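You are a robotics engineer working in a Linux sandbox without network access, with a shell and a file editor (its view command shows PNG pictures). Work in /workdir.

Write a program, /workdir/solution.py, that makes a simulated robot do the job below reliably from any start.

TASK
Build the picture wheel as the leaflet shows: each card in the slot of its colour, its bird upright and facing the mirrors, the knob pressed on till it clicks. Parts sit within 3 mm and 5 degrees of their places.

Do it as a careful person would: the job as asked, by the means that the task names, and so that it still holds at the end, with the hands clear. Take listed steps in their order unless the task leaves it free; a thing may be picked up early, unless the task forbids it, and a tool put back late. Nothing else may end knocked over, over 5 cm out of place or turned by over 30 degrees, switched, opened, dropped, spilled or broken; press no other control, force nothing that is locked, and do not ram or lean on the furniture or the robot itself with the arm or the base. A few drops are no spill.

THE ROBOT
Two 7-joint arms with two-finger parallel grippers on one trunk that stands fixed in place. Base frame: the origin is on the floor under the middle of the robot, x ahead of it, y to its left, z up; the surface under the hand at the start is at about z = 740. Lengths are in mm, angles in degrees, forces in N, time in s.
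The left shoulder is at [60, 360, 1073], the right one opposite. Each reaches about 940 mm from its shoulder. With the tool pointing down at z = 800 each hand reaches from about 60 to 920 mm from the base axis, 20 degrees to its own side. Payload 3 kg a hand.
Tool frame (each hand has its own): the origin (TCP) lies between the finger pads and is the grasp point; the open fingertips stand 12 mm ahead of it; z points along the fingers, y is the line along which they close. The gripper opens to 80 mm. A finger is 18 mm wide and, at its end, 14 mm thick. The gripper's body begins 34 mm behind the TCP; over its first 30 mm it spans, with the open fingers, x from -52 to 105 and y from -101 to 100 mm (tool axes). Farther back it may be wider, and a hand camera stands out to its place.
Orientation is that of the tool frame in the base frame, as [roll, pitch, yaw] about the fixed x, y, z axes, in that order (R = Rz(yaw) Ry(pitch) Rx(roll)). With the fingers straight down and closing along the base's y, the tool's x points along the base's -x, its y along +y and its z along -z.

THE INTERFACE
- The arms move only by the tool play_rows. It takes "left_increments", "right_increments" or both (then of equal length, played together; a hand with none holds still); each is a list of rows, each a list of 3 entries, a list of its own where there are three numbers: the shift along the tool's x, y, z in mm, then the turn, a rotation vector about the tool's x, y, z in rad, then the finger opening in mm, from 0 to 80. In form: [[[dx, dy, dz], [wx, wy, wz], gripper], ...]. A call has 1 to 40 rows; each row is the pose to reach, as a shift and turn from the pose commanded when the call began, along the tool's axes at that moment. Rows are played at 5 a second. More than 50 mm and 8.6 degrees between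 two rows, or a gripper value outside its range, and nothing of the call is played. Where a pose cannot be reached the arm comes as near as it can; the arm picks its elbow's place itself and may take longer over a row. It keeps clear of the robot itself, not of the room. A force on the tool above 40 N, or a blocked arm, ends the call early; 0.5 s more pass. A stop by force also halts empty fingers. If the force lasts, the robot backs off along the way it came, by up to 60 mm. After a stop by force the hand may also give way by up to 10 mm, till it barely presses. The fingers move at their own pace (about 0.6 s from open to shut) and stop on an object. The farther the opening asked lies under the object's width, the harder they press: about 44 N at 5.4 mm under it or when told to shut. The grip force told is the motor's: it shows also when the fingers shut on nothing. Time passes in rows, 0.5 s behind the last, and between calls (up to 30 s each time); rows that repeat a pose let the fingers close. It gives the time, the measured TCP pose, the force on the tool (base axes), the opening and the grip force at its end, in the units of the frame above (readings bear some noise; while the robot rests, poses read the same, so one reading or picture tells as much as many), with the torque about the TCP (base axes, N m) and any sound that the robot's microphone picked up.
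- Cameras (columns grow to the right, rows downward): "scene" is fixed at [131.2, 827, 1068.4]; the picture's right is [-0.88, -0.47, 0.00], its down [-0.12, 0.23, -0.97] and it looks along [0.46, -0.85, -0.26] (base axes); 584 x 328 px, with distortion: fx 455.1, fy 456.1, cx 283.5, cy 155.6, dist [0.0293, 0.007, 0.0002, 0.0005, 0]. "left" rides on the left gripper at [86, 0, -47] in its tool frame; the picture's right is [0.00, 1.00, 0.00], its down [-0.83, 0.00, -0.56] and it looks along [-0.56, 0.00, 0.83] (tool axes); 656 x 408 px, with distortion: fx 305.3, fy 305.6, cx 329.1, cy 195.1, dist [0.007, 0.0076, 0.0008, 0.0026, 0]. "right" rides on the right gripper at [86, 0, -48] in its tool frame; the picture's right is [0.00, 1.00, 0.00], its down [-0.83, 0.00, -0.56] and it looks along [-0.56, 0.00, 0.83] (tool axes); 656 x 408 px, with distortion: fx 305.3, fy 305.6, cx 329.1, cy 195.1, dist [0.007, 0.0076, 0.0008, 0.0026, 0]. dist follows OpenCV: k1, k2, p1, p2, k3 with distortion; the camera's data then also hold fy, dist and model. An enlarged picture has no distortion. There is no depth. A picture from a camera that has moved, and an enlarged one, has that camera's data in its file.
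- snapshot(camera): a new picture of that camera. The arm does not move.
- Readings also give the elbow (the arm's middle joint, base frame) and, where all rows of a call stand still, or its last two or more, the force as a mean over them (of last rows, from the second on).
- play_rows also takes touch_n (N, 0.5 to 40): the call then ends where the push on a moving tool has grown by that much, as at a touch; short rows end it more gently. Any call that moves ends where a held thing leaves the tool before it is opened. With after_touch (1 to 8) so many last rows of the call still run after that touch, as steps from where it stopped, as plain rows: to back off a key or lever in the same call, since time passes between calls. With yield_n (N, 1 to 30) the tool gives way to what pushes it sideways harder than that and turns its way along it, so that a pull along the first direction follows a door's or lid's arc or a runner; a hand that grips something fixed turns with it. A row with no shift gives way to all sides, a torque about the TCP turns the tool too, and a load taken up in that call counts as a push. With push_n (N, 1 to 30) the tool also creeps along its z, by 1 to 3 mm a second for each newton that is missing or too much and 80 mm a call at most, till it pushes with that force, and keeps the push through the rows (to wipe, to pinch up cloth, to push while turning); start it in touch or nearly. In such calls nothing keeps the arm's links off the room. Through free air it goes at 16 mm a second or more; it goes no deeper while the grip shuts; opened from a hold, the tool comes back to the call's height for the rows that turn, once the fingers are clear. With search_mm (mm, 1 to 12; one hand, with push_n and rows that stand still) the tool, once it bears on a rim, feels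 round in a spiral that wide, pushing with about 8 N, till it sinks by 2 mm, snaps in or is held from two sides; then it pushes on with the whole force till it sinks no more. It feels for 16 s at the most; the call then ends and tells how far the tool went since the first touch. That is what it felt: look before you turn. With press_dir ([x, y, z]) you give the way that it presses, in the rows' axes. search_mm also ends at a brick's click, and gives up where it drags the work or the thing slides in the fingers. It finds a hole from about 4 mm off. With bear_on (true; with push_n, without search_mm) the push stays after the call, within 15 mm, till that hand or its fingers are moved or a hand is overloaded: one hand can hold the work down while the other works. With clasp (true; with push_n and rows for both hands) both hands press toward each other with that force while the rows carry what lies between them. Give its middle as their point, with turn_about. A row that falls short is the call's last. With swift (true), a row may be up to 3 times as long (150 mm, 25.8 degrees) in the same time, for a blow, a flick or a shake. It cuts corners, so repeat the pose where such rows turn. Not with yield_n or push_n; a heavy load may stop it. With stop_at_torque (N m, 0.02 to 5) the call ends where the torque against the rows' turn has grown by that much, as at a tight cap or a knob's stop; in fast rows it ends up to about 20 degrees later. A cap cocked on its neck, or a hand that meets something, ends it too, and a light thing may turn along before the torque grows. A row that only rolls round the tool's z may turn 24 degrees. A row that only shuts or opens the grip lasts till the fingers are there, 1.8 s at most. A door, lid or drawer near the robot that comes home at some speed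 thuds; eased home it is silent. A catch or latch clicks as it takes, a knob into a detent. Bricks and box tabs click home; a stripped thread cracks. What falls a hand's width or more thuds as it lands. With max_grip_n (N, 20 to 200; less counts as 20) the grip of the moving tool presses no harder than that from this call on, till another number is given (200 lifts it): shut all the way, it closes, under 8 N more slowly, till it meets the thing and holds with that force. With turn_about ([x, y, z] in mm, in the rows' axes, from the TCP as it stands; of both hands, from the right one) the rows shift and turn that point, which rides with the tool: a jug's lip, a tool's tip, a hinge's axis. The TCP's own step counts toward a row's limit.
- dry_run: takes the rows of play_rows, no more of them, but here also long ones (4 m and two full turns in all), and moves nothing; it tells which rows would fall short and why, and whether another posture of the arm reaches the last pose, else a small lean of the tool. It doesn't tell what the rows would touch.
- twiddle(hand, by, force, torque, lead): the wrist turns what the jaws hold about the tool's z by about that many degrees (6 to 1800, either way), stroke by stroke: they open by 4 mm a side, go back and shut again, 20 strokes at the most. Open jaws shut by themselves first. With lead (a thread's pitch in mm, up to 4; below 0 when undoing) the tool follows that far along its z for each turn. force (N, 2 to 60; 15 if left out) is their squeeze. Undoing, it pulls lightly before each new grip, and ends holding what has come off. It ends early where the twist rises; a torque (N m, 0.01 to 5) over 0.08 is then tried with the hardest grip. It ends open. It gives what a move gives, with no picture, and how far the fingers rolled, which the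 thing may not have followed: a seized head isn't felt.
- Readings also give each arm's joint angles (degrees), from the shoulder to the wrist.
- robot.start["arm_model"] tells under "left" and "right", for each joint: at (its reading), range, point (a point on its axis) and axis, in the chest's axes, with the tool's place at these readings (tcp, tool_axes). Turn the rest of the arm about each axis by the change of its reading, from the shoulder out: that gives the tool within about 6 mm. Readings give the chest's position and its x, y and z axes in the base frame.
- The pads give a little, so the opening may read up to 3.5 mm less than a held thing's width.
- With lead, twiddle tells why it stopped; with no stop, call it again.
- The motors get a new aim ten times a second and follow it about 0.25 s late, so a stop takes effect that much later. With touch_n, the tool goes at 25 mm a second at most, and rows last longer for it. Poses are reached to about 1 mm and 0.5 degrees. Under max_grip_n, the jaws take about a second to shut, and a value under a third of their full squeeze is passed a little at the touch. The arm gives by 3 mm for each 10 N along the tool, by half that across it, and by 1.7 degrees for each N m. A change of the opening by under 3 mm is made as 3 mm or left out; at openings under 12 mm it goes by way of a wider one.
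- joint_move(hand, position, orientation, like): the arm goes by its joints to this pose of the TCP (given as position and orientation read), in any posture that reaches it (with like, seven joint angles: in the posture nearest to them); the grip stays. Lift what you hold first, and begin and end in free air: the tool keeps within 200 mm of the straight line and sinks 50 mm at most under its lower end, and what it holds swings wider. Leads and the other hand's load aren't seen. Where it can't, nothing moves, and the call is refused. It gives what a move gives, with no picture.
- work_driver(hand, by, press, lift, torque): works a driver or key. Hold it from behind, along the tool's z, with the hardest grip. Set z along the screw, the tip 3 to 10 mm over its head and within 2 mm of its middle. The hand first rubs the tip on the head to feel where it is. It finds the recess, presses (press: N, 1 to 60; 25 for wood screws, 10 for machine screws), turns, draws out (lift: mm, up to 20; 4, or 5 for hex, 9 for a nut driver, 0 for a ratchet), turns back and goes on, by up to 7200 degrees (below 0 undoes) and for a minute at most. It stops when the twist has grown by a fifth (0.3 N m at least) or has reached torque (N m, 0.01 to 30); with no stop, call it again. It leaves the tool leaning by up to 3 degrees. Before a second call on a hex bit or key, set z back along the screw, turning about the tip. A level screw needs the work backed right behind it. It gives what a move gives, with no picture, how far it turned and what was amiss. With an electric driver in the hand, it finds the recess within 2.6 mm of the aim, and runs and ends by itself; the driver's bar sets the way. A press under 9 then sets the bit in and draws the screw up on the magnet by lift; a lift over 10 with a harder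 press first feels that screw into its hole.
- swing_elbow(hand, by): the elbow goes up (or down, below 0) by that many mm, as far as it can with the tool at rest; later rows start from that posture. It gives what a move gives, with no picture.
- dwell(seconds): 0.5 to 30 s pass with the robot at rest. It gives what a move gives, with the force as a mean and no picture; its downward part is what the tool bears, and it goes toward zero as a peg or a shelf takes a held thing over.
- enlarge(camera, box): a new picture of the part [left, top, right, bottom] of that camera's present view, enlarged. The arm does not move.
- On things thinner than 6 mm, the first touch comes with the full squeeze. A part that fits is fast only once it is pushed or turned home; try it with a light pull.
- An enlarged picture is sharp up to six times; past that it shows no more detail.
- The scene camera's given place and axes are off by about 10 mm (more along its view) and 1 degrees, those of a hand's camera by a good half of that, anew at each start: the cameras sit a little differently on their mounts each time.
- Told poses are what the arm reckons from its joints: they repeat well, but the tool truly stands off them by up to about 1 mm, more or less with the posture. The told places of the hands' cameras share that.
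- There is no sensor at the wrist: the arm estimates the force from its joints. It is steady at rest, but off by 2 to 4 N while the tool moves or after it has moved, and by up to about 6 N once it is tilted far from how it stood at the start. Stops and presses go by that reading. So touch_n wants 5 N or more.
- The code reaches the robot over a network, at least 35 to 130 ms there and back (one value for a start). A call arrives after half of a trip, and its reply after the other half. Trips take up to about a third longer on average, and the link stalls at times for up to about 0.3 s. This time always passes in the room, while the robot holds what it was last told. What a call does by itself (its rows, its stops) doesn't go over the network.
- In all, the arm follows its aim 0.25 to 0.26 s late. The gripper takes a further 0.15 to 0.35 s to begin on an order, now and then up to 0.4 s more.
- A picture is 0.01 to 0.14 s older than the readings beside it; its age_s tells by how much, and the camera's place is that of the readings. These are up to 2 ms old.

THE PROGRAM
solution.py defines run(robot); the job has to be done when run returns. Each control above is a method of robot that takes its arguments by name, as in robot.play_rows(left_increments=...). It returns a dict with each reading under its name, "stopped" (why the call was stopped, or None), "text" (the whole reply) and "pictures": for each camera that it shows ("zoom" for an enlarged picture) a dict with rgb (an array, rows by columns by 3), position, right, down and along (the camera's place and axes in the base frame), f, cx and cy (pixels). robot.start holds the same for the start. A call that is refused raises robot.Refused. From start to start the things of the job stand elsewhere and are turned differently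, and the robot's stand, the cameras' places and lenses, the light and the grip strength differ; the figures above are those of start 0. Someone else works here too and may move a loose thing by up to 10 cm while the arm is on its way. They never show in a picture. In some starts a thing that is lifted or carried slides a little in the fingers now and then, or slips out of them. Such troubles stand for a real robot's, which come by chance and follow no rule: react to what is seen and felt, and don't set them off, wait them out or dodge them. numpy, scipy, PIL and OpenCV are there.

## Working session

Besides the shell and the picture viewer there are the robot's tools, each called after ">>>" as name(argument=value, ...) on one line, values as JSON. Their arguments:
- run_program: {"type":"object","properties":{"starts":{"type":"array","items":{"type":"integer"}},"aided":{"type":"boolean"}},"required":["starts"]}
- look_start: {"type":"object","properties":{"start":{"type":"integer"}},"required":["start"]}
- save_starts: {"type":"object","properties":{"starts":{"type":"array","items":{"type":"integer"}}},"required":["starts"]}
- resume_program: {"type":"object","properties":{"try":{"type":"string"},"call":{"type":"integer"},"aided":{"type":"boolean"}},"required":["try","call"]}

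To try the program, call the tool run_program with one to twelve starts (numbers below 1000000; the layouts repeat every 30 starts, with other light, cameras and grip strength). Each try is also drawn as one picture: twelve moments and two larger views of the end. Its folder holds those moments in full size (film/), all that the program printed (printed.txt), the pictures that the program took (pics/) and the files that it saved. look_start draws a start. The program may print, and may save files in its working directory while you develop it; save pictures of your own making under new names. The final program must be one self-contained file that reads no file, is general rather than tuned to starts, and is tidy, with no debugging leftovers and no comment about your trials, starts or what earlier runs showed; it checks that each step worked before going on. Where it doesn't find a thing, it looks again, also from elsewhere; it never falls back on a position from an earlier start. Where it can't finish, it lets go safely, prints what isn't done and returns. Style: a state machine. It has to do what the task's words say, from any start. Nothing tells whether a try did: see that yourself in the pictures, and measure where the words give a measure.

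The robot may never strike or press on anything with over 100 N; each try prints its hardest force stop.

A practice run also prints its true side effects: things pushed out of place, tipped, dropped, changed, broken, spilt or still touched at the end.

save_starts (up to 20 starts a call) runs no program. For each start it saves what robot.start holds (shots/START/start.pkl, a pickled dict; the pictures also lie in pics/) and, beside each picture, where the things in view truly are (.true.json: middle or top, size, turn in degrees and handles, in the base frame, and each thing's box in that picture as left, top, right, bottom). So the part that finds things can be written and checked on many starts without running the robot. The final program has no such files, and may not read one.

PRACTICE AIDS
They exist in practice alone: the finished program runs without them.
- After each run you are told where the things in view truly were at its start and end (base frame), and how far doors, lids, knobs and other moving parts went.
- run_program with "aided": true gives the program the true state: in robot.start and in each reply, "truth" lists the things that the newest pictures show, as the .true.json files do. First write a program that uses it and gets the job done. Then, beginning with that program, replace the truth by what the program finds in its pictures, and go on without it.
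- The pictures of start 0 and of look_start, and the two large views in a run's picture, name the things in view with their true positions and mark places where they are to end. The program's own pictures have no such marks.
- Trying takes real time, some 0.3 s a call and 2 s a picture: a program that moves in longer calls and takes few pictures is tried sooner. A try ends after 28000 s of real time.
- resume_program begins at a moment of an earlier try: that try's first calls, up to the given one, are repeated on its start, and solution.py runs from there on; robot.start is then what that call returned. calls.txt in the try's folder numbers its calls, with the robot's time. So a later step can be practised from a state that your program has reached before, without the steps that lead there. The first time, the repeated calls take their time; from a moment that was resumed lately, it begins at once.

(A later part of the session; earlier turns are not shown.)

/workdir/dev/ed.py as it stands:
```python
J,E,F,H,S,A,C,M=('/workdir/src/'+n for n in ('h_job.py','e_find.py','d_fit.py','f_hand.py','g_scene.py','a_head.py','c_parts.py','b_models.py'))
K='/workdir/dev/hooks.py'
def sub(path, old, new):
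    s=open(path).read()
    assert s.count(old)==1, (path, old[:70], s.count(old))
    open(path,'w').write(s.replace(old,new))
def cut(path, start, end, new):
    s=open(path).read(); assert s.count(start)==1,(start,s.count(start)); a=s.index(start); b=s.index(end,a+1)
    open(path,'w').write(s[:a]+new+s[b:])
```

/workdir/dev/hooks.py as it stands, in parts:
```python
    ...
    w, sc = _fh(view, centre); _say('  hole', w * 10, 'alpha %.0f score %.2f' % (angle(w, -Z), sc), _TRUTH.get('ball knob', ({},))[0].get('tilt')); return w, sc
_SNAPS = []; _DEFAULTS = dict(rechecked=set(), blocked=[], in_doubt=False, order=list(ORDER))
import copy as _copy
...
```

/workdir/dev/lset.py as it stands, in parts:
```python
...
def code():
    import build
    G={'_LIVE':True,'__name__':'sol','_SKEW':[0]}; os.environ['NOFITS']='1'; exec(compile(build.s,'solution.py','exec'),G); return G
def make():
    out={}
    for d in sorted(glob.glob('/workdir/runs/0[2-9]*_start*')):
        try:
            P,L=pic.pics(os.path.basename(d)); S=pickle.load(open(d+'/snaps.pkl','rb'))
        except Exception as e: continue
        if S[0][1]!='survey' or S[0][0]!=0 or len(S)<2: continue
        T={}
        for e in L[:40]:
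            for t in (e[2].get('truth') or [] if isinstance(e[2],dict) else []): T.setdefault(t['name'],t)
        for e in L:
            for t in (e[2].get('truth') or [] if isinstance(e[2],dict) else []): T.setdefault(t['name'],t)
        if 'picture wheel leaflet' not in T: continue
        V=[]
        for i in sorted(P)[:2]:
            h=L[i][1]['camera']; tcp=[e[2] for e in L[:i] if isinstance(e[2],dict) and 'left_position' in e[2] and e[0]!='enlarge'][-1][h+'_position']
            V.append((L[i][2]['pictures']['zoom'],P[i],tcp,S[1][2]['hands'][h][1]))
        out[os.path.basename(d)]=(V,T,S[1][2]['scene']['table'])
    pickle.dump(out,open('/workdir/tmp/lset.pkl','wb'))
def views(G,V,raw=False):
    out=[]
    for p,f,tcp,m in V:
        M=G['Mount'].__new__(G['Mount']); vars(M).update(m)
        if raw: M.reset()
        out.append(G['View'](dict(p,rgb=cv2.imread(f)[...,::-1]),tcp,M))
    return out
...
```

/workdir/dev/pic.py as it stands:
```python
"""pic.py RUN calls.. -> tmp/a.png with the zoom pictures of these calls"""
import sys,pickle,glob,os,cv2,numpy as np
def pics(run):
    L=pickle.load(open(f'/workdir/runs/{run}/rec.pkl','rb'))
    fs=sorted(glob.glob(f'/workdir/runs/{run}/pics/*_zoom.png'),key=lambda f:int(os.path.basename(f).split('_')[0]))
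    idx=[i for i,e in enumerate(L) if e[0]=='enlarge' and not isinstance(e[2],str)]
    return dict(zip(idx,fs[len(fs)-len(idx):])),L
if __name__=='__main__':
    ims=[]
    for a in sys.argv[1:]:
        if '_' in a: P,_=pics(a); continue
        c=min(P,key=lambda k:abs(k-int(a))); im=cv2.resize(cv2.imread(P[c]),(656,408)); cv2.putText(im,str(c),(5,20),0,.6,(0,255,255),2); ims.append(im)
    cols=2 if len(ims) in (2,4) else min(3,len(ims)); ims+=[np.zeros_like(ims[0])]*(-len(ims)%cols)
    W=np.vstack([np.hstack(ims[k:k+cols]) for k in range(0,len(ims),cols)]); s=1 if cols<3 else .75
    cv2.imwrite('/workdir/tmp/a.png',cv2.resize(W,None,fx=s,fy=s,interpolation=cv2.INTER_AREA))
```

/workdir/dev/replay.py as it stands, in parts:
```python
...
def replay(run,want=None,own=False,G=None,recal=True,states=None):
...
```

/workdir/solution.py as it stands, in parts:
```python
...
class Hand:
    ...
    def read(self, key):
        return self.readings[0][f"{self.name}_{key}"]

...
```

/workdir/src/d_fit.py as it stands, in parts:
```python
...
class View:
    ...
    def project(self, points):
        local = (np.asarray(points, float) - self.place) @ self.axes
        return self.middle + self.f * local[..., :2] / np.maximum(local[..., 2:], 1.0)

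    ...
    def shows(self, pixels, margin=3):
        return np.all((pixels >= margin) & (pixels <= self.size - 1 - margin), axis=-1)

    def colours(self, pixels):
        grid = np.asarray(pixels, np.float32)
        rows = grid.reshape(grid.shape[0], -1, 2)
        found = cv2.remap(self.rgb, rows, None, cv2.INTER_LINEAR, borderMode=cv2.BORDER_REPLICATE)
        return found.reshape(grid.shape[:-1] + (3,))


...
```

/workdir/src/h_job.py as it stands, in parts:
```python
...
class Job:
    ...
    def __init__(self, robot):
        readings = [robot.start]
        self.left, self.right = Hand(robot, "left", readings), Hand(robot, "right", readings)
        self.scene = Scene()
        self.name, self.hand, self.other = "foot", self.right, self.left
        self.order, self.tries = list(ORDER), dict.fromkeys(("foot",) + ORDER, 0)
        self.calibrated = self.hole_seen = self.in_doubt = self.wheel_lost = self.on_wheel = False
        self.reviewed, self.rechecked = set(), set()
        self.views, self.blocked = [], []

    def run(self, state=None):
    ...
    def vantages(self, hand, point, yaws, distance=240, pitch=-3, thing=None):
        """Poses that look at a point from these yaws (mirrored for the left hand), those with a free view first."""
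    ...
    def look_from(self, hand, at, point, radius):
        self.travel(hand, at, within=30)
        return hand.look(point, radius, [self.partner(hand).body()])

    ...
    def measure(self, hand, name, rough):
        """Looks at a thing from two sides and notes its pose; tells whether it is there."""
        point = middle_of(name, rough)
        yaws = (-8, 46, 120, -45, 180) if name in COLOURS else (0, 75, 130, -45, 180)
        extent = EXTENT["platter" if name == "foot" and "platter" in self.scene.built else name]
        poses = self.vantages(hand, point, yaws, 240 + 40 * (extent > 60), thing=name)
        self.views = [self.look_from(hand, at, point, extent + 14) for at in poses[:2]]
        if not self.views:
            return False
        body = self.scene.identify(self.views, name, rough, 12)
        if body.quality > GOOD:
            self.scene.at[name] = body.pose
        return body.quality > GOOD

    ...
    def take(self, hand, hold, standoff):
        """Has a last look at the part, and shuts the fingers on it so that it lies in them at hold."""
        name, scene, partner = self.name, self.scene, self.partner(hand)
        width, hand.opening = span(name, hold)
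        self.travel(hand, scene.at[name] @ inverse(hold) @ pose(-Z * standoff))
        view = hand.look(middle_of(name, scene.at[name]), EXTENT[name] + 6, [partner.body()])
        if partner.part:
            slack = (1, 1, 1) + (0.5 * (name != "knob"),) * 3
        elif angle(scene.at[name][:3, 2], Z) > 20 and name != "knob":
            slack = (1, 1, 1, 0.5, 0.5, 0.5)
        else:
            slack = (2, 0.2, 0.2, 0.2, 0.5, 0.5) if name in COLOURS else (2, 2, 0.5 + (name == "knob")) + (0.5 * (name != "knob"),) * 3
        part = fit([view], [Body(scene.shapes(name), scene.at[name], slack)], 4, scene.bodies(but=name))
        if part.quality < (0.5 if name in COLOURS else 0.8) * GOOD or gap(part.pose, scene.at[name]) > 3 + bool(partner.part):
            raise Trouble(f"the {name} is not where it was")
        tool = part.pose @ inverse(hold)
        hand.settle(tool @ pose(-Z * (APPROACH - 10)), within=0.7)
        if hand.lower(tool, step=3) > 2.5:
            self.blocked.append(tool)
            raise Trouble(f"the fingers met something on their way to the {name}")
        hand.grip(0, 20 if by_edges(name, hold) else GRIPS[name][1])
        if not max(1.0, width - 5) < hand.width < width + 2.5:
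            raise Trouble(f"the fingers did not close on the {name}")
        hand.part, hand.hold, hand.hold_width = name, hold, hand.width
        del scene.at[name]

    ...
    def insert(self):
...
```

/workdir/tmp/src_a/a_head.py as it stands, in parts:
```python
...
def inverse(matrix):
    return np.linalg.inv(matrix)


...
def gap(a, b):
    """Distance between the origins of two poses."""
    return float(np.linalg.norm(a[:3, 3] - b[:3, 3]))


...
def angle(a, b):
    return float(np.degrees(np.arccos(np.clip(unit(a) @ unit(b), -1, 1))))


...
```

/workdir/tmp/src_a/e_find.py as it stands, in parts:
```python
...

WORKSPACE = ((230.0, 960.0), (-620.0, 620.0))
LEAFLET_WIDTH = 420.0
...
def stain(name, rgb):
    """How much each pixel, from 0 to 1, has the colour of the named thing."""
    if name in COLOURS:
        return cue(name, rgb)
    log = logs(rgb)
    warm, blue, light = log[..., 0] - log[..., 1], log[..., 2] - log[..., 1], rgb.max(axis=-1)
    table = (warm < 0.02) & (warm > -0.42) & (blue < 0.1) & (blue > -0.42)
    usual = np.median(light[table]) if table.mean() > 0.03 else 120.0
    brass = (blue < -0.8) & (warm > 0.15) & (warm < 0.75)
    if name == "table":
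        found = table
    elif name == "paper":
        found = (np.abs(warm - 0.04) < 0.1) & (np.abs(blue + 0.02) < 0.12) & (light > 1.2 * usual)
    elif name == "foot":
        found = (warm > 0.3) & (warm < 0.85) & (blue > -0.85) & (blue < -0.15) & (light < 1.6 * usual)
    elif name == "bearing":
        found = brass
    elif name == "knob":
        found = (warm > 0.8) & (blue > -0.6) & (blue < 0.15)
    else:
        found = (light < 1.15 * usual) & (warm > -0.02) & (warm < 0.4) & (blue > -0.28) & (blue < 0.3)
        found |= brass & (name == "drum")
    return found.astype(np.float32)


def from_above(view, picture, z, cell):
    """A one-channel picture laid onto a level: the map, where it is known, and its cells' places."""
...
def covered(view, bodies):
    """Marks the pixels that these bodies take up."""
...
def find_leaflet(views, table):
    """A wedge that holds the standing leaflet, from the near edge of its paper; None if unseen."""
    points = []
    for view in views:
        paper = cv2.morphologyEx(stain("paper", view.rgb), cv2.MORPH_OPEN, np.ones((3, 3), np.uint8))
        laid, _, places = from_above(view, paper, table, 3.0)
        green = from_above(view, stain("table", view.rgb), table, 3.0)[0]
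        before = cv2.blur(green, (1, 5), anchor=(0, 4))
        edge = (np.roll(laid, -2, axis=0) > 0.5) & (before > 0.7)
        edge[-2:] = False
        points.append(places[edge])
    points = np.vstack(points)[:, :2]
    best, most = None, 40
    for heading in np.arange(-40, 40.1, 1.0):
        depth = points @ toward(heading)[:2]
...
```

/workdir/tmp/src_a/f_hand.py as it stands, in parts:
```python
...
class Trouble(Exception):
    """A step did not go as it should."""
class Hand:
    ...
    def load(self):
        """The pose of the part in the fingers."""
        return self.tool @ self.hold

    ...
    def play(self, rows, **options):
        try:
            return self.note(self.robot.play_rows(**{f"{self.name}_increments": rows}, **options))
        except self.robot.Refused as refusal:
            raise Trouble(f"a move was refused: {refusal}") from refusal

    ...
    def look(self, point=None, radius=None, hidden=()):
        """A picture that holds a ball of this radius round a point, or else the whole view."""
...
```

```bash
cd /workdir && cat > tmp/o.py <<'E'
import sys; sys.path.insert(0,'dev')
import lset,pickle,numpy as np,cv2
G=lset.code(); D=pickle.load(open('tmp/lset.pkl','rb'))
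R=[]
for k,(V,T,table) in D.items():
    for v in lset.views(G,V):
        t=T['picture wheel leaflet']; Rm=G['turn'](G['Z'],t['yaw']+90); c=np.array([*t['centre'][:2],740.])
        pp=np.array([c+Rm@(-96+a*.62,y,a) for a in (4,8,12) for y in np.arange(-200,200,8)]); pt=np.array([c+Rm@(-96-a,y,0) for a in (6,12,18) for y in np.arange(-200,200,8)])
        o=[]
        for p in (pp,pt):
            px=v.project(p); px=px[v.shows(px)]
            if len(px)<20: break
            col=v.colours(px); l=G['logs'](col); o+=[np.median(l[:,0]-l[:,1]),np.median(l[:,2]-l[:,1]),np.median(col.max(1))]
        else: R.append(o)
R=np.array(R); np.set_printoptions(precision=2,suppress=True)
print('paper warm,blue,light | table'); print(np.percentile(R,(0,5,50,95,100),axis=0)); print(np.percentile(R[:,2]/R[:,5],(0,5,50,95,100)))
ims=[]
for k in ('024_start14','030_start0','034_start139'):
    for v in lset.views(G,D[k][0]):
        im=v.rgb*.6; im[...,0]+=100*G['stain']('paper',v.rgb); im[...,1]+=100*G['stain']('table',v.rgb); ims.append(np.clip(im,0,255).astype(np.uint8))
cv2.imwrite('tmp/a.png',cv2.resize(np.vstack([np.hstack(ims[i::2]) for i in (0,1)]),None,fx=.7,fy=.7)[...,::-1])
E
python tmp/o.py
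```

```text
paper warm,blue,light | table
[[ -0.07  -0.18 135.23  -0.21  -0.26  73.09]
 [ -0.    -0.13 155.27  -0.16  -0.22  86.57]
 [  0.04  -0.07 193.64  -0.11  -0.14 110.71]
 [  0.09  -0.01 241.23  -0.03  -0.08 143.86]
 [  0.15   0.06 250.91   0.09   0.01 157.72]]
[1.11 1.37 1.76 2.19 2.33]
```

View /workdir/tmp/a.png

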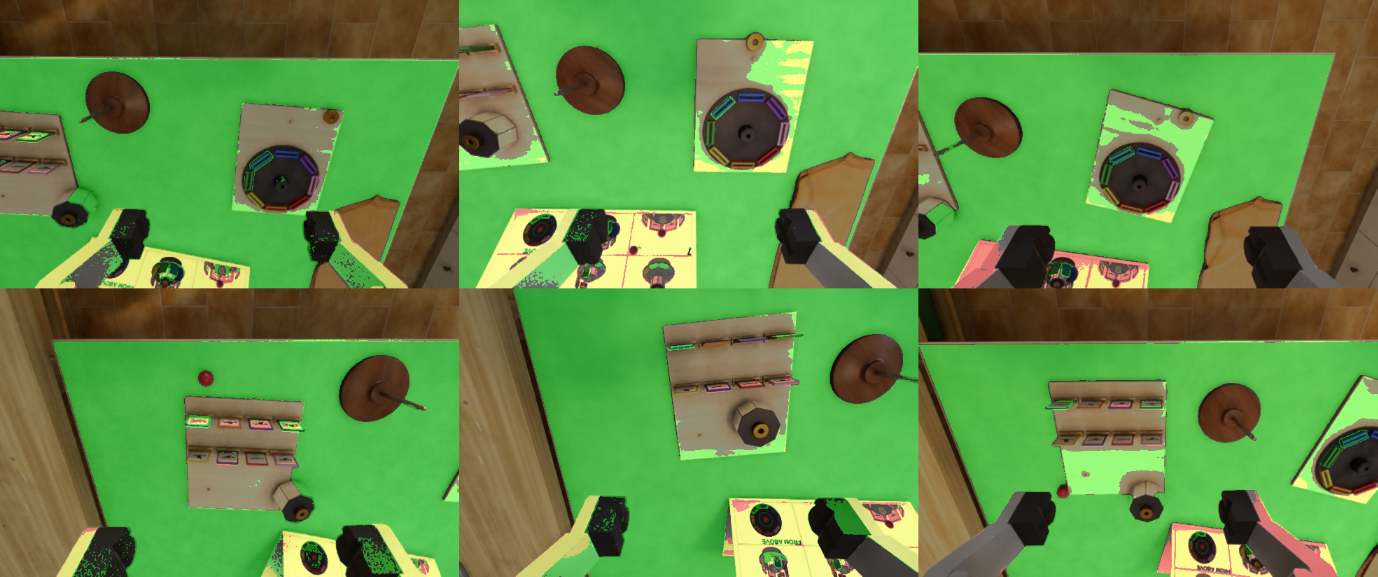

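```bash
cd /workdir && python - <<'E'
import sys; sys.path.insert(0,'dev')
from ed import *
sub(E,'''    table = (warm < 0.02) & (warm > -0.42) & (blue < 0.1) & (blue > -0.42)
''','''    table = (warm < 0.02) & (warm > -0.42) & (blue < 0.1) & (blue > -0.42) & (light < 240)
''')
sub(E,'''    if name == "table":
        found = table
    elif name == "paper":
        found = (np.abs(warm - 0.04) < 0.1) & (np.abs(blue + 0.02) < 0.12) & (light > 1.2 * usual)
''','''    paper = (np.abs(warm - 0.04) < 0.1) & (np.abs(blue + 0.05) < 0.14) & (light > 1.2 * usual)
    if name == "table":
        found = table & ~paper
    elif name == "paper":
        found = paper
''')
sub(E,'''        paper = cv2.morphologyEx(stain("paper", view.rgb), cv2.MORPH_OPEN, np.ones((3, 3), np.uint8))
        laid, _, places = from_above(view, paper, table, 3.0)
''','''        fingers_seen = cv2.dilate(np.uint8(covered(view, view.hidden)), np.ones((15, 15), np.uint8))
        paper = cv2.morphologyEx(stain("paper", view.rgb) * (1 - fingers_seen), cv2.MORPH_OPEN, np.ones((3, 3), np.uint8))
        laid, _, places = from_above(view, paper, table, 3.0)
''')
sub('dev/lset.py',"P[i],tcp,S[1][2]['hands'][h][1]))","P[i],tcp,S[1][2]['hands'][h][1],[e[2] for e in L[:i] if isinstance(e[2],dict) and 'left_position' in e[2] and e[0]!='enlarge'][-1][h+'_orientation']))")
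sub('dev/lset.py',"for p,f,tcp,m in V:","for p,f,tcp,m,o in V:")
sub('dev/lset.py',"[...,::-1]),tcp,M))","[...,::-1]),tcp,M,[G['Body'](G['fingers'](80.),G['pose'](tcp+M.offset,G['Rotation'].from_euler('xyz',o,degrees=True).as_matrix()))]))")
E
python dev/lset.py make
```

```text
024_start14 1 depth 108 ends -409 229 dyaw 7 [1056.0, 63.0, 873.0]
025_start14 1 depth 108 ends -406 232 dyaw 7 [1056.0, 63.0, 873.0]
032_start74 0 depth 459 ends -614 13 dyaw 11 [1056.0, 63.0, 873.0]
032_start74 1 depth 445 ends -619 8 dyaw 10 [1056.0, 63.0, 873.0]
64 runs 4 bad; width pct [439. 591. 713.]
```

```bash
cd /workdir && python - <<'E'
import sys; sys.path.insert(0,'dev')
from ed import *
sub(E,'''    usual = np.median(light[table]) if table.mean() > 0.03 else 120.0
''','''    usual, tint = (np.median(light[table]), np.median(blue[table])) if table.mean() > 0.03 else (120.0, -0.14)
''')
sub(E,'''    paper = (np.abs(warm - 0.04) < 0.1) & (np.abs(blue + 0.05) < 0.14) & (light > 1.2 * usual)
''','''    paper = (np.abs(warm - 0.04) < 0.1) & (np.abs(blue - tint - 0.09) < 0.11) & (light > 1.2 * usual)
''')
E
python dev/lset.py; cat >> tmp/o2.py <<'E'
import sys; sys.path.insert(0,'dev')
import lset,pickle,numpy as np,cv2
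A=sys.argv[1:]; sys.argv=sys.argv[:1]
G=lset.code(); D=pickle.load(open('tmp/lset.pkl','rb'))
ims=[]
for k in A:
    for v in lset.views(G,D[k][0]):
        im=v.rgb*.6; im[...,0]+=100*G['stain']('paper',v.rgb); im[...,1]+=100*G['stain']('table',v.rgb); ims.append(np.clip(im,0,255).astype(np.uint8))
cv2.imwrite('tmp/a.png',cv2.resize(np.vstack([np.hstack(ims[i::2]) for i in (0,1)]),None,fx=.7,fy=.7)[...,::-1])
E
python tmp/o2.py 032_start74 034_start147 034_start139
```

```text
024_start14 1 depth 108 ends -409 229 dyaw 7 [1056.0, 63.0, 873.0]
025_start14 1 depth 108 ends -406 232 dyaw 7 [1056.0, 63.0, 873.0]
032_start74 0 NONE [1056.0, 63.0, 873.0]
032_start74 1 depth 108 ends -394 168 dyaw 14 [1056.0, 63.0, 873.0]
64 runs 4 bad; width pct [439. 571. 713.]
```

View /workdir/tmp/a.png

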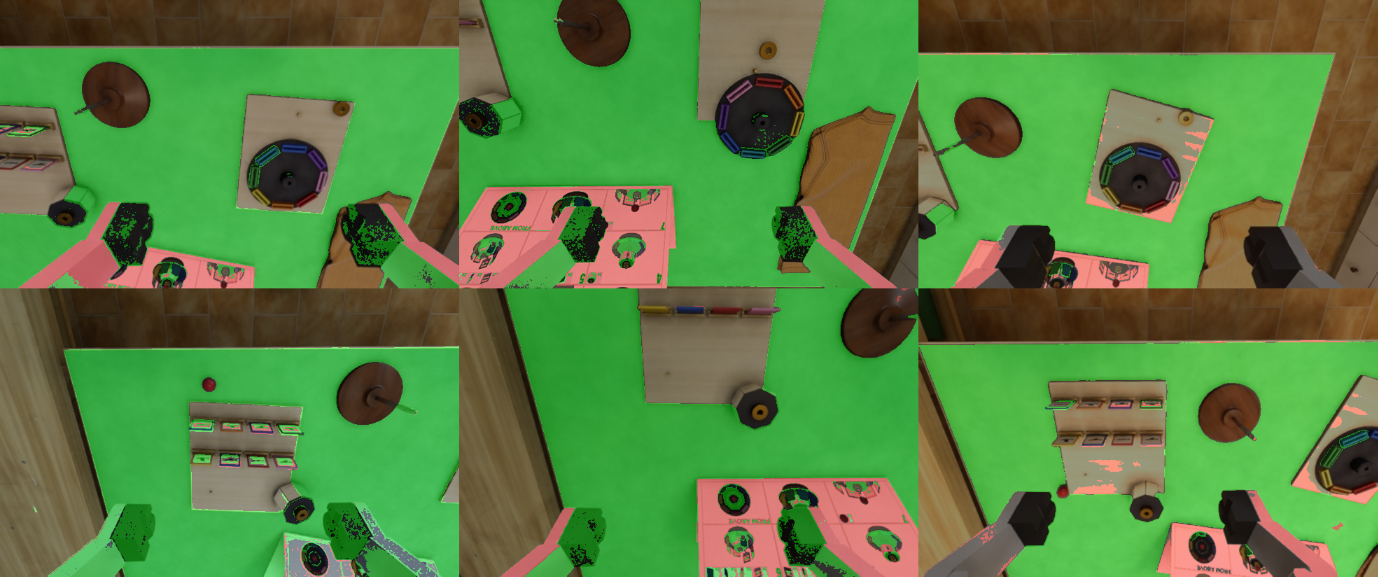

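```bash
cd /workdir && python - <<'E'
import sys; sys.path.insert(0,'dev')
from ed import *
sub(E,"WORKSPACE = ((230.0, 960.0), (-620.0, 620.0))","WORKSPACE = ((230.0, 1050.0), (-620.0, 620.0))")
sub(J,'''        poses = self.vantages(hand, point, yaws, 240 + 40 * (extent > 60), thing=name)
        self.views = [self.look_from(hand, at, point, extent + 14) for at in poses[:2]]
''','''        poses = []
        for at in self.vantages(hand, point, yaws, 240 + 40 * (extent > 60), thing=name):
            if all(angle((at @ hand.eye)[:3, 2], (other @ hand.eye)[:3, 2]) > 21 for other in poses):
                poses.append(at)
        count = 2 if self.missed is None else 3
        self.views = [self.look_from(hand, at, point, extent + 14) for at in poses[:count]]
''')
sub(J,'''        """Looks at a thing from two sides and notes its pose; tells whether it is there."""''','''        """Looks at a thing from several sides and notes its pose; tells whether it is there."""''')
sub(J,'''        self.views, self.blocked = [], []
''','''        self.views, self.blocked, self.missed = [], [], None
''')
sub(J,'''            raise Trouble(f"the {name} is not where it was")
        tool = part.pose @ inverse(hold)
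''','''            part.pose = scene.at[name]
            if self.missed is None or gap(self.missed, part.pose) > 1.5:  # found there twice, it is only hard to see from here
                self.missed = part.pose
                raise Trouble(f"the {name} is not where it was")
        tool = part.pose @ inverse(hold)
''')
sub(J,'''        hand.part, hand.hold, hand.hold_width = name, hold, hand.width
''','''        hand.part, hand.hold, hand.hold_width, self.missed = name, hold, hand.width, None
''')
sub(K,"_DEFAULTS = dict(","_DEFAULTS = dict(missed=None, ")
E
python dev/lset.py; python - <<'E'
import sys; sys.path.insert(0,'/workdir/dev')
import lset,pickle,copy,numpy as np
G=lset.code()
# which pairs of views does measure choose, over the table?
S=pickle.load(open('/workdir/runs/034_start129/snaps.pkl','rb')); L=pickle.load(open('/workdir/runs/034_start129/rec.pkl','rb'))
class R: start=L[0][2]
j=G['_restore'](R,copy.deepcopy(S[1][2])); j.scene.at={'foot':j.scene.at['foot']}
for name,yaws in (('bearing',(0,75,130,-45,180)),('red',(-8,46,120,-45,180))):
  print(name)
  for y in (0,150,300,450):
    o=''
    for x in (300,360,420,500,600,700,780,850):
        h=j.left; P=[]
        for at in j.vantages(h,np.array([x,y,755.]),yaws,240,thing=name):
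            if all(G['angle']((at@h.eye)[:3,2],(q@h.eye)[:3,2])>21 for q in P): P.append(at)
        o+='%-20s'%(' '.join('%.0f/%.0f'%(G['wrap'](-G['yaw_of'](a)),G['angle']((a@h.eye)[:3,2],-G['Z'])) for a in P[:2]))
    print(y,o)
E
```

```text
64 runs 0 bad; width pct [437. 443. 586.]
bearing
0 0/31 75/31          0/31 75/31          0/31 75/31          0/31 75/31          0/31 75/31          0/31 75/31          0/31 130/1          0/49 -180/1         
150 0/13 130/13         0/31 75/31          0/31 75/31          0/31 75/31          0/31 75/31          0/31 75/31          0/31 -45/49         0/49 -180/1         
300 0/13 130/49         0/13 130/49         0/31 75/31          0/31 75/31          0/31 75/31          0/31 75/31          0/31 75/31          0/49 75/31          
450 0/13 130/49         0/13 75/49          0/31 75/31          0/31 75/31          0/31 75/31          0/31 75/31          0/31 75/31          0/31 75/31          
red
0 -8/31 46/31         -8/31 46/31         -8/31 46/31         -8/31 46/31         -8/31 46/31         -8/31 46/31         -8/31 46/49         -8/49 -180/1        
150 -8/13 120/13        -8/31 46/31         -8/31 46/31         -8/31 46/31         -8/31 46/31         -8/31 46/31         -8/31 46/49         -8/49 -180/1        
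300 -8/13 -180/49       -8/13 120/49        -8/31 46/31         -8/31 46/31         -8/31 46/31         -8/31 46/31         -8/31 46/31         -8/49 46/31         
450 -8/13 120/49        -8/13 120/31        -8/31 46/31         -8/31 46/31         -8/31 46/31         -8/31 46/31         -8/31 46/31         -8/31 46/31         
```

```bash
cd /workdir; cp -r src src_bak5; python dev/build.py final; which black ruff pyflakes flake8 autopep8 yapf 2>/dev/null; python -c "import black" 2>&1 | tail -1; awk 'length>120' solution.py | wc -l; awk 'length>130' solution.py | wc -l;  awk 'length>140' solution.py | wc -l; python - <<'E'
import ast,re,collections
s=open('/workdir/solution.py').read(); t=ast.parse(s)
words=collections.Counter(re.findall(r'[A-Za-z_]\w*',s))
names=set()
for n in ast.walk(t):
    if isinstance(n,(ast.FunctionDef,ast.ClassDef)): names.add(n.name)
    if isinstance(n,ast.Name) and isinstance(n.ctx,ast.Store): names.add(n.id)
    if isinstance(n,ast.Attribute) and isinstance(n.ctx,ast.Store): names.add(n.attr)
print('once:',[n for n in names if words[n]==1])
top={n.name for n in t.body if isinstance(n,(ast.FunctionDef,ast.ClassDef))}
for f in ast.walk(t):
    if isinstance(f,ast.FunctionDef):
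        st={n.id for n in ast.walk(f) if isinstance(n,ast.Name) and isinstance(n.ctx,ast.Store)}|{a.arg for a in f.args.args}
        ld={n.id for n in ast.walk(f) if isinstance(n,ast.Name) and isinstance(n.ctx,ast.Load)}
        if st-ld-{'_','self'}: print('unused',f.name,st-ld-{'_','self'})
        if st&top: print('shadow',f.name,st&top)
print('no doc:',[f.name for f in ast.walk(t) if isinstance(f,ast.FunctionDef) and not ast.get_docstring(f) and f.end_lineno-f.lineno>5])
E
grep -n '.\{121,\}' src/*.py | cut -d: -f1 | uniq -c
```

```text
1847 lines
ModuleNotFoundError: No module named 'black'
45
18
7
once: []
shadow outline {'first'}
shadow seated_fit {'lean'}
shadow vantages {'lean'}
no doc: ['__init__', '__init__', 'run', 'survey', 'next_step', 'locate', 'seek_hole', 'grasp', 'insert', 'check', 'recover']
      2 src/b_models.py
      6 src/c_parts.py
      4 src/e_find.py
      1 src/f_hand.py
      9 src/g_scene.py
     23 src/h_job.py
```

```bash
cd /workdir && grep -n '.\{121,\}' src/*.py | sed 's/^src\///; s/\.py//'
```

```text
b_models:6:        "teal": (179, 22, 0.3, 2), "blue": (224, 20, 0.3, 2), "purple": (279, 22, 0.3, 2), "pink": (336, 22, 0.17, 0.76)}
b_models:27:        return np.clip(np.minimum(strength - weak, strong - strength) / 0.18, 0, 1) * np.clip(1.6 - np.abs(wrap(hue - middle)) / spread, 0, 1)
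c_parts:21:             Shape(lathe((12.9, 50), (12.9, 61.3), (12.2, 62)), "brass"), Shape(octagon((33.9, 0.05), (33.9, 3.2)), "any"),
c_parts:29:                       *(Shape(box((-1.5, 1.6), (y,), (0, CARD_HEIGHT)), _colour, np.sign(y) * Y, True) for y in (-20, 20))]
c_parts:42:    shank = np.vstack([box((-10.5, 10.5), (inner + 6, inner + 16), (-9,)), box((-12, 12), (inner + 6, inner + 32), (-34,))])
c_parts:47:GRIPS = {"bearing": (8.5, 30), "platter": (25, 50), "drum": (46, 40), "knob": (7.0, 60), **dict.fromkeys(COLOURS, (47, 30))}
c_parts:48:CARD_FLIPS = [pose(Z * CARD_HEIGHT / 2, axes) @ pose(-Z * CARD_HEIGHT / 2) for axes in (np.eye(3), turn(X, 180), turn(Y, 180), turn(Z, 180))]
c_parts:100:                mixes = np.array([(i, j, steps - i - j) for i in range(steps + 1) for j in range(steps + 1 - i)]) / steps
e_find:99:        paper = cv2.morphologyEx(stain("paper", view.rgb) * (1 - fingers_seen), cv2.MORPH_OPEN, np.ones((3, 3), np.uint8))
e_find:127:    """How much of the fingers' sweep the picture shows on sharp edges (pegs, holders) or on a board too high for them."""
e_find:128:    side = [(x, s * y, 12.0) for s in (1, -1) for x in np.linspace(-10.5, 10.5, 15) for y in np.arange(inner, outer, 1.2)]
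e_find:146:            ways = (box(steps, steps, (1,)) / np.sqrt(1 + np.add.outer(steps ** 2, steps ** 2).reshape(-1, 1))) @ align(Z, best).T
f_hand:117:                rows.append([change[:3, 3].tolist(), Rotation.from_matrix(change[:3, :3]).as_rotvec().tolist(), self.opening])
g_scene:30:        self.wheel_shapes = MODELS["foot"] + [shape.moved(self.on_foot(name), name == "platter" or shape.mark == "brass")
g_scene:52:        points = np.vstack([self.corners, places[cv2.morphologyEx(np.uint8(green > 0.9), cv2.MORPH_OPEN, np.ones((7, 7), np.uint8)) > 0, :2]])
g_scene:58:        return (view.on_level(pixels, self.table)[..., :2] @ hull.equations[:, :2].T + hull.equations[:, 2]).max(axis=-1) < 3
g_scene:80:            ways = [turn(Z, yaw) @ turn(Y, 90) for yaw in range(0, 360, 20)] + [turn(Z, yaw) @ turn(Y, 180) for yaw in (0, 15, 30)]
g_scene:82:            ways = [turn(Z, yaw) @ turn(Y, tilt) for yaw in range(0, 360, 20) for tilt in (-90, -55, 55, 90) if tilt < 90 or yaw < 180]
g_scene:88:        best = max((fit(views, [body], reach, among, rounds=4) for body in bodies), key=lambda body: body.quality ** 2 * body.support)
g_scene:136:                    found.append(self.recognise_loose([view], name, self.falls(name, view.on_level(view.project(spot), self.table + rest)), 20))
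g_scene:143:        wheel = fit(views, [self.wheel(1.5)], 4, self.bodies(but="foot") + [Body(MODELS[name], self.seat(name))], loose=0.6)
g_scene:148:            home = [Body(MODELS[name], seat @ pose(axes=turn(Y, lean)), (0.4, 0.8, 0.5, 1, 2, 1)) for lean in (0, -5, 5)]
h_job:68:            via = self.raised(hand, shifted(hand.between(start, end, [0.5])[0], (-detour, 0.3 * abs(detour) * hand.side, 0.3 * detour)))
h_job:109:            self.travel(other, max(posts, key=lambda post: min(30, self.room(other, [self.raised(other, post)]))), within=30)
h_job:151:                    seen += [body for body in self.scene.sightings(view, name, True) if hand.side * body.place[1] > -260]
h_job:154:                if any(self.measure(hand, name, body.pose) for body in sorted(seen, key=lambda body: -body.quality)[:2]):
h_job:201:        for yaw, pitch, distance in ((-45, 0, 270), (0, -15, 270), (50, 20, 280), (90, 40, 330), (135, -5, 260), (190, -20, 270)):
h_job:276:            yield from ((at @ grip, self.onward(hand, inverse(grip))) for grip in grips(self.name) if lean(at @ grip) < 62)
h_job:295:            cost += 40 * sum(gap(tool, at) < 10 and abs(wrap(yaw_of(tool) - yaw_of(at), 180)) < 25 for at in self.blocked)
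h_job:317:            slack = (2, 0.2, 0.2, 0.2, 0.5, 0.5) if name in COLOURS else (2, 2, 0.5 + (name == "knob")) + (0.5 * (name != "knob"),) * 3
h_job:319:        if part.quality < (0.5 if name in COLOURS else 0.8) * GOOD or gap(part.pose, scene.at[name]) > 3 + bool(partner.part):
h_job:321:            if self.missed is None or gap(self.missed, part.pose) > 1.5:  # found there twice, it is only hard to see from here
h_job:370:                fit(views, parts[-1:] + [wheel] * (wheel is not None), reach, among, loose=[0.1] + [1.0] * (len(views) - 1), rounds=5)
h_job:410:            card = self.scene.recognise(views, self.name, [Body(MODELS[self.name], hand.load @ flip, FALLEN) for flip in CARD_FLIPS], 14)
h_job:411:            if card.quality > GOOD and any(angle(card.pose[:3, 0], view.place - middle_of(self.name, card.pose)) < 76 for view in views):
h_job:445:        """Poses of both tools, leaning toward each other, in which they can hold the part together; None if there are none."""
h_job:454:            if any(min(clearance(jaws, at, tips) + 5, clearance(jaws + PALM, at, palm), clearance(PALM, at, tips)) < 6 for at in on_way):
h_job:501:        score -= np.maximum(0, 200 - hand.side * (places[..., 1] - scene.at["foot"][1, 3])) + np.maximum(0, np.abs(places[..., 0] - 540) - 170)
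h_job:544:                point, radius = carry(scene.at["foot"], Z * (95 if name == "platter" else 120)), 100 if name == "platter" else 70
h_job:545:            views = [hand.look(middle if name == "platter" else point, radius if name in COLOURS else EXTENT[name] + 25), self.watch(point, radius)]
h_job:565:        if hand.lower(goal, step=2 if name in COLOURS else 3) > allowed and (name not in COLOURS or self.tries[name] > 0):
h_job:597:                   + max(0, 15 - clearance(PALM, at, points)) + max(0, 30 - self.room(hand, [at @ pose(-Z * 60)], False)))
h_job:611:        yaws = sorted((yaw + 45, yaw - 45, yaw + 135, yaw - 135), key=lambda each: abs(wrap(each - 70)) > 100) if name in COLOURS else (0, 50, 130)
h_job:641:        slots = [pose(self.scene.at["foot"][:3, 3], turn(Z, azimuth + off)) @ self.scene.on_foot("red") for off in (-margin, margin)]
h_job:695:        views = [self.look_from(self.right, at, point, 95) for at in self.vantages(self.right, point, (170, 80, -10, 35, 125), 280, 0)[:3]]
```

```bash
cd /workdir && cat > tmp/eq.py <<'E'
import sys,os; os.environ['NOFITS']='1'; sys.path.insert(0,'/workdir/dev')
A=sys.argv[1:]; sys.argv=sys.argv[:1]
import replay,build,hashlib,numpy as np
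for run in A:
    G=replay.load(run); H=G['Hand']; play=H.play; look=H.crop
    def p(s,rows,**o): print('   play',s.name,len(rows),np.round(rows[-1][0],2).tolist(),np.round(rows[-1][1],3).tolist(),rows[-1][2],o); return play(s,rows,**o)
    def c(s,lo,hi,hid): print('   crop',np.round(lo).tolist(),np.round(hi).tolist()); return look(s,lo,hi,hid)
    H.play,H.crop=p,c
    replay.replay(run,G=G)
E
(time python tmp/eq.py runs/034_start147 > tmp/eq1a.txt 2>&1) 2>&1 | grep real & (python tmp/eq.py runs/033_start95 > tmp/eq1b.txt 2>&1) ; wait; wc -l tmp/eq1*.txt; grep -o '^\[[a-z_]*' tmp/eq1?.txt | sort | uniq -c | tr -s ' \n' ' '
```

```text
real	1m38.298s
  672 tmp/eq1a.txt
  734 tmp/eq1b.txt
 1406 total
 13 tmp/eq1a.txt:[aim 12 tmp/eq1a.txt:[check 1 tmp/eq1a.txt:[finish 14 tmp/eq1a.txt:[grasp 1 tmp/eq1a.txt:[hand_over 12 tmp/eq1a.txt:[insert 1 tmp/eq1a.txt:[inspect_card 1 tmp/eq1a.txt:[inspect_knob 14 tmp/eq1a.txt:[locate 1 tmp/eq1a.txt:[press 2 tmp/eq1a.txt:[recover 2 tmp/eq1a.txt:[review 1 tmp/eq1a.txt:[survey 1 tmp/eq1a.txt:[turn_wheel 12 tmp/eq1b.txt:[aim 12 tmp/eq1b.txt:[check 1 tmp/eq1b.txt:[finish 13 tmp/eq1b.txt:[grasp 2 tmp/eq1b.txt:[hand_over 11 tmp/eq1b.txt:[insert 2 tmp/eq1b.txt:[inspect_knob 17 tmp/eq1b.txt:[locate 2 tmp/eq1b.txt:[recover 2 tmp/eq1b.txt:[review 1 tmp/eq1b.txt:[survey 1 tmp/eq1b.txt:[turn_wheel 
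```

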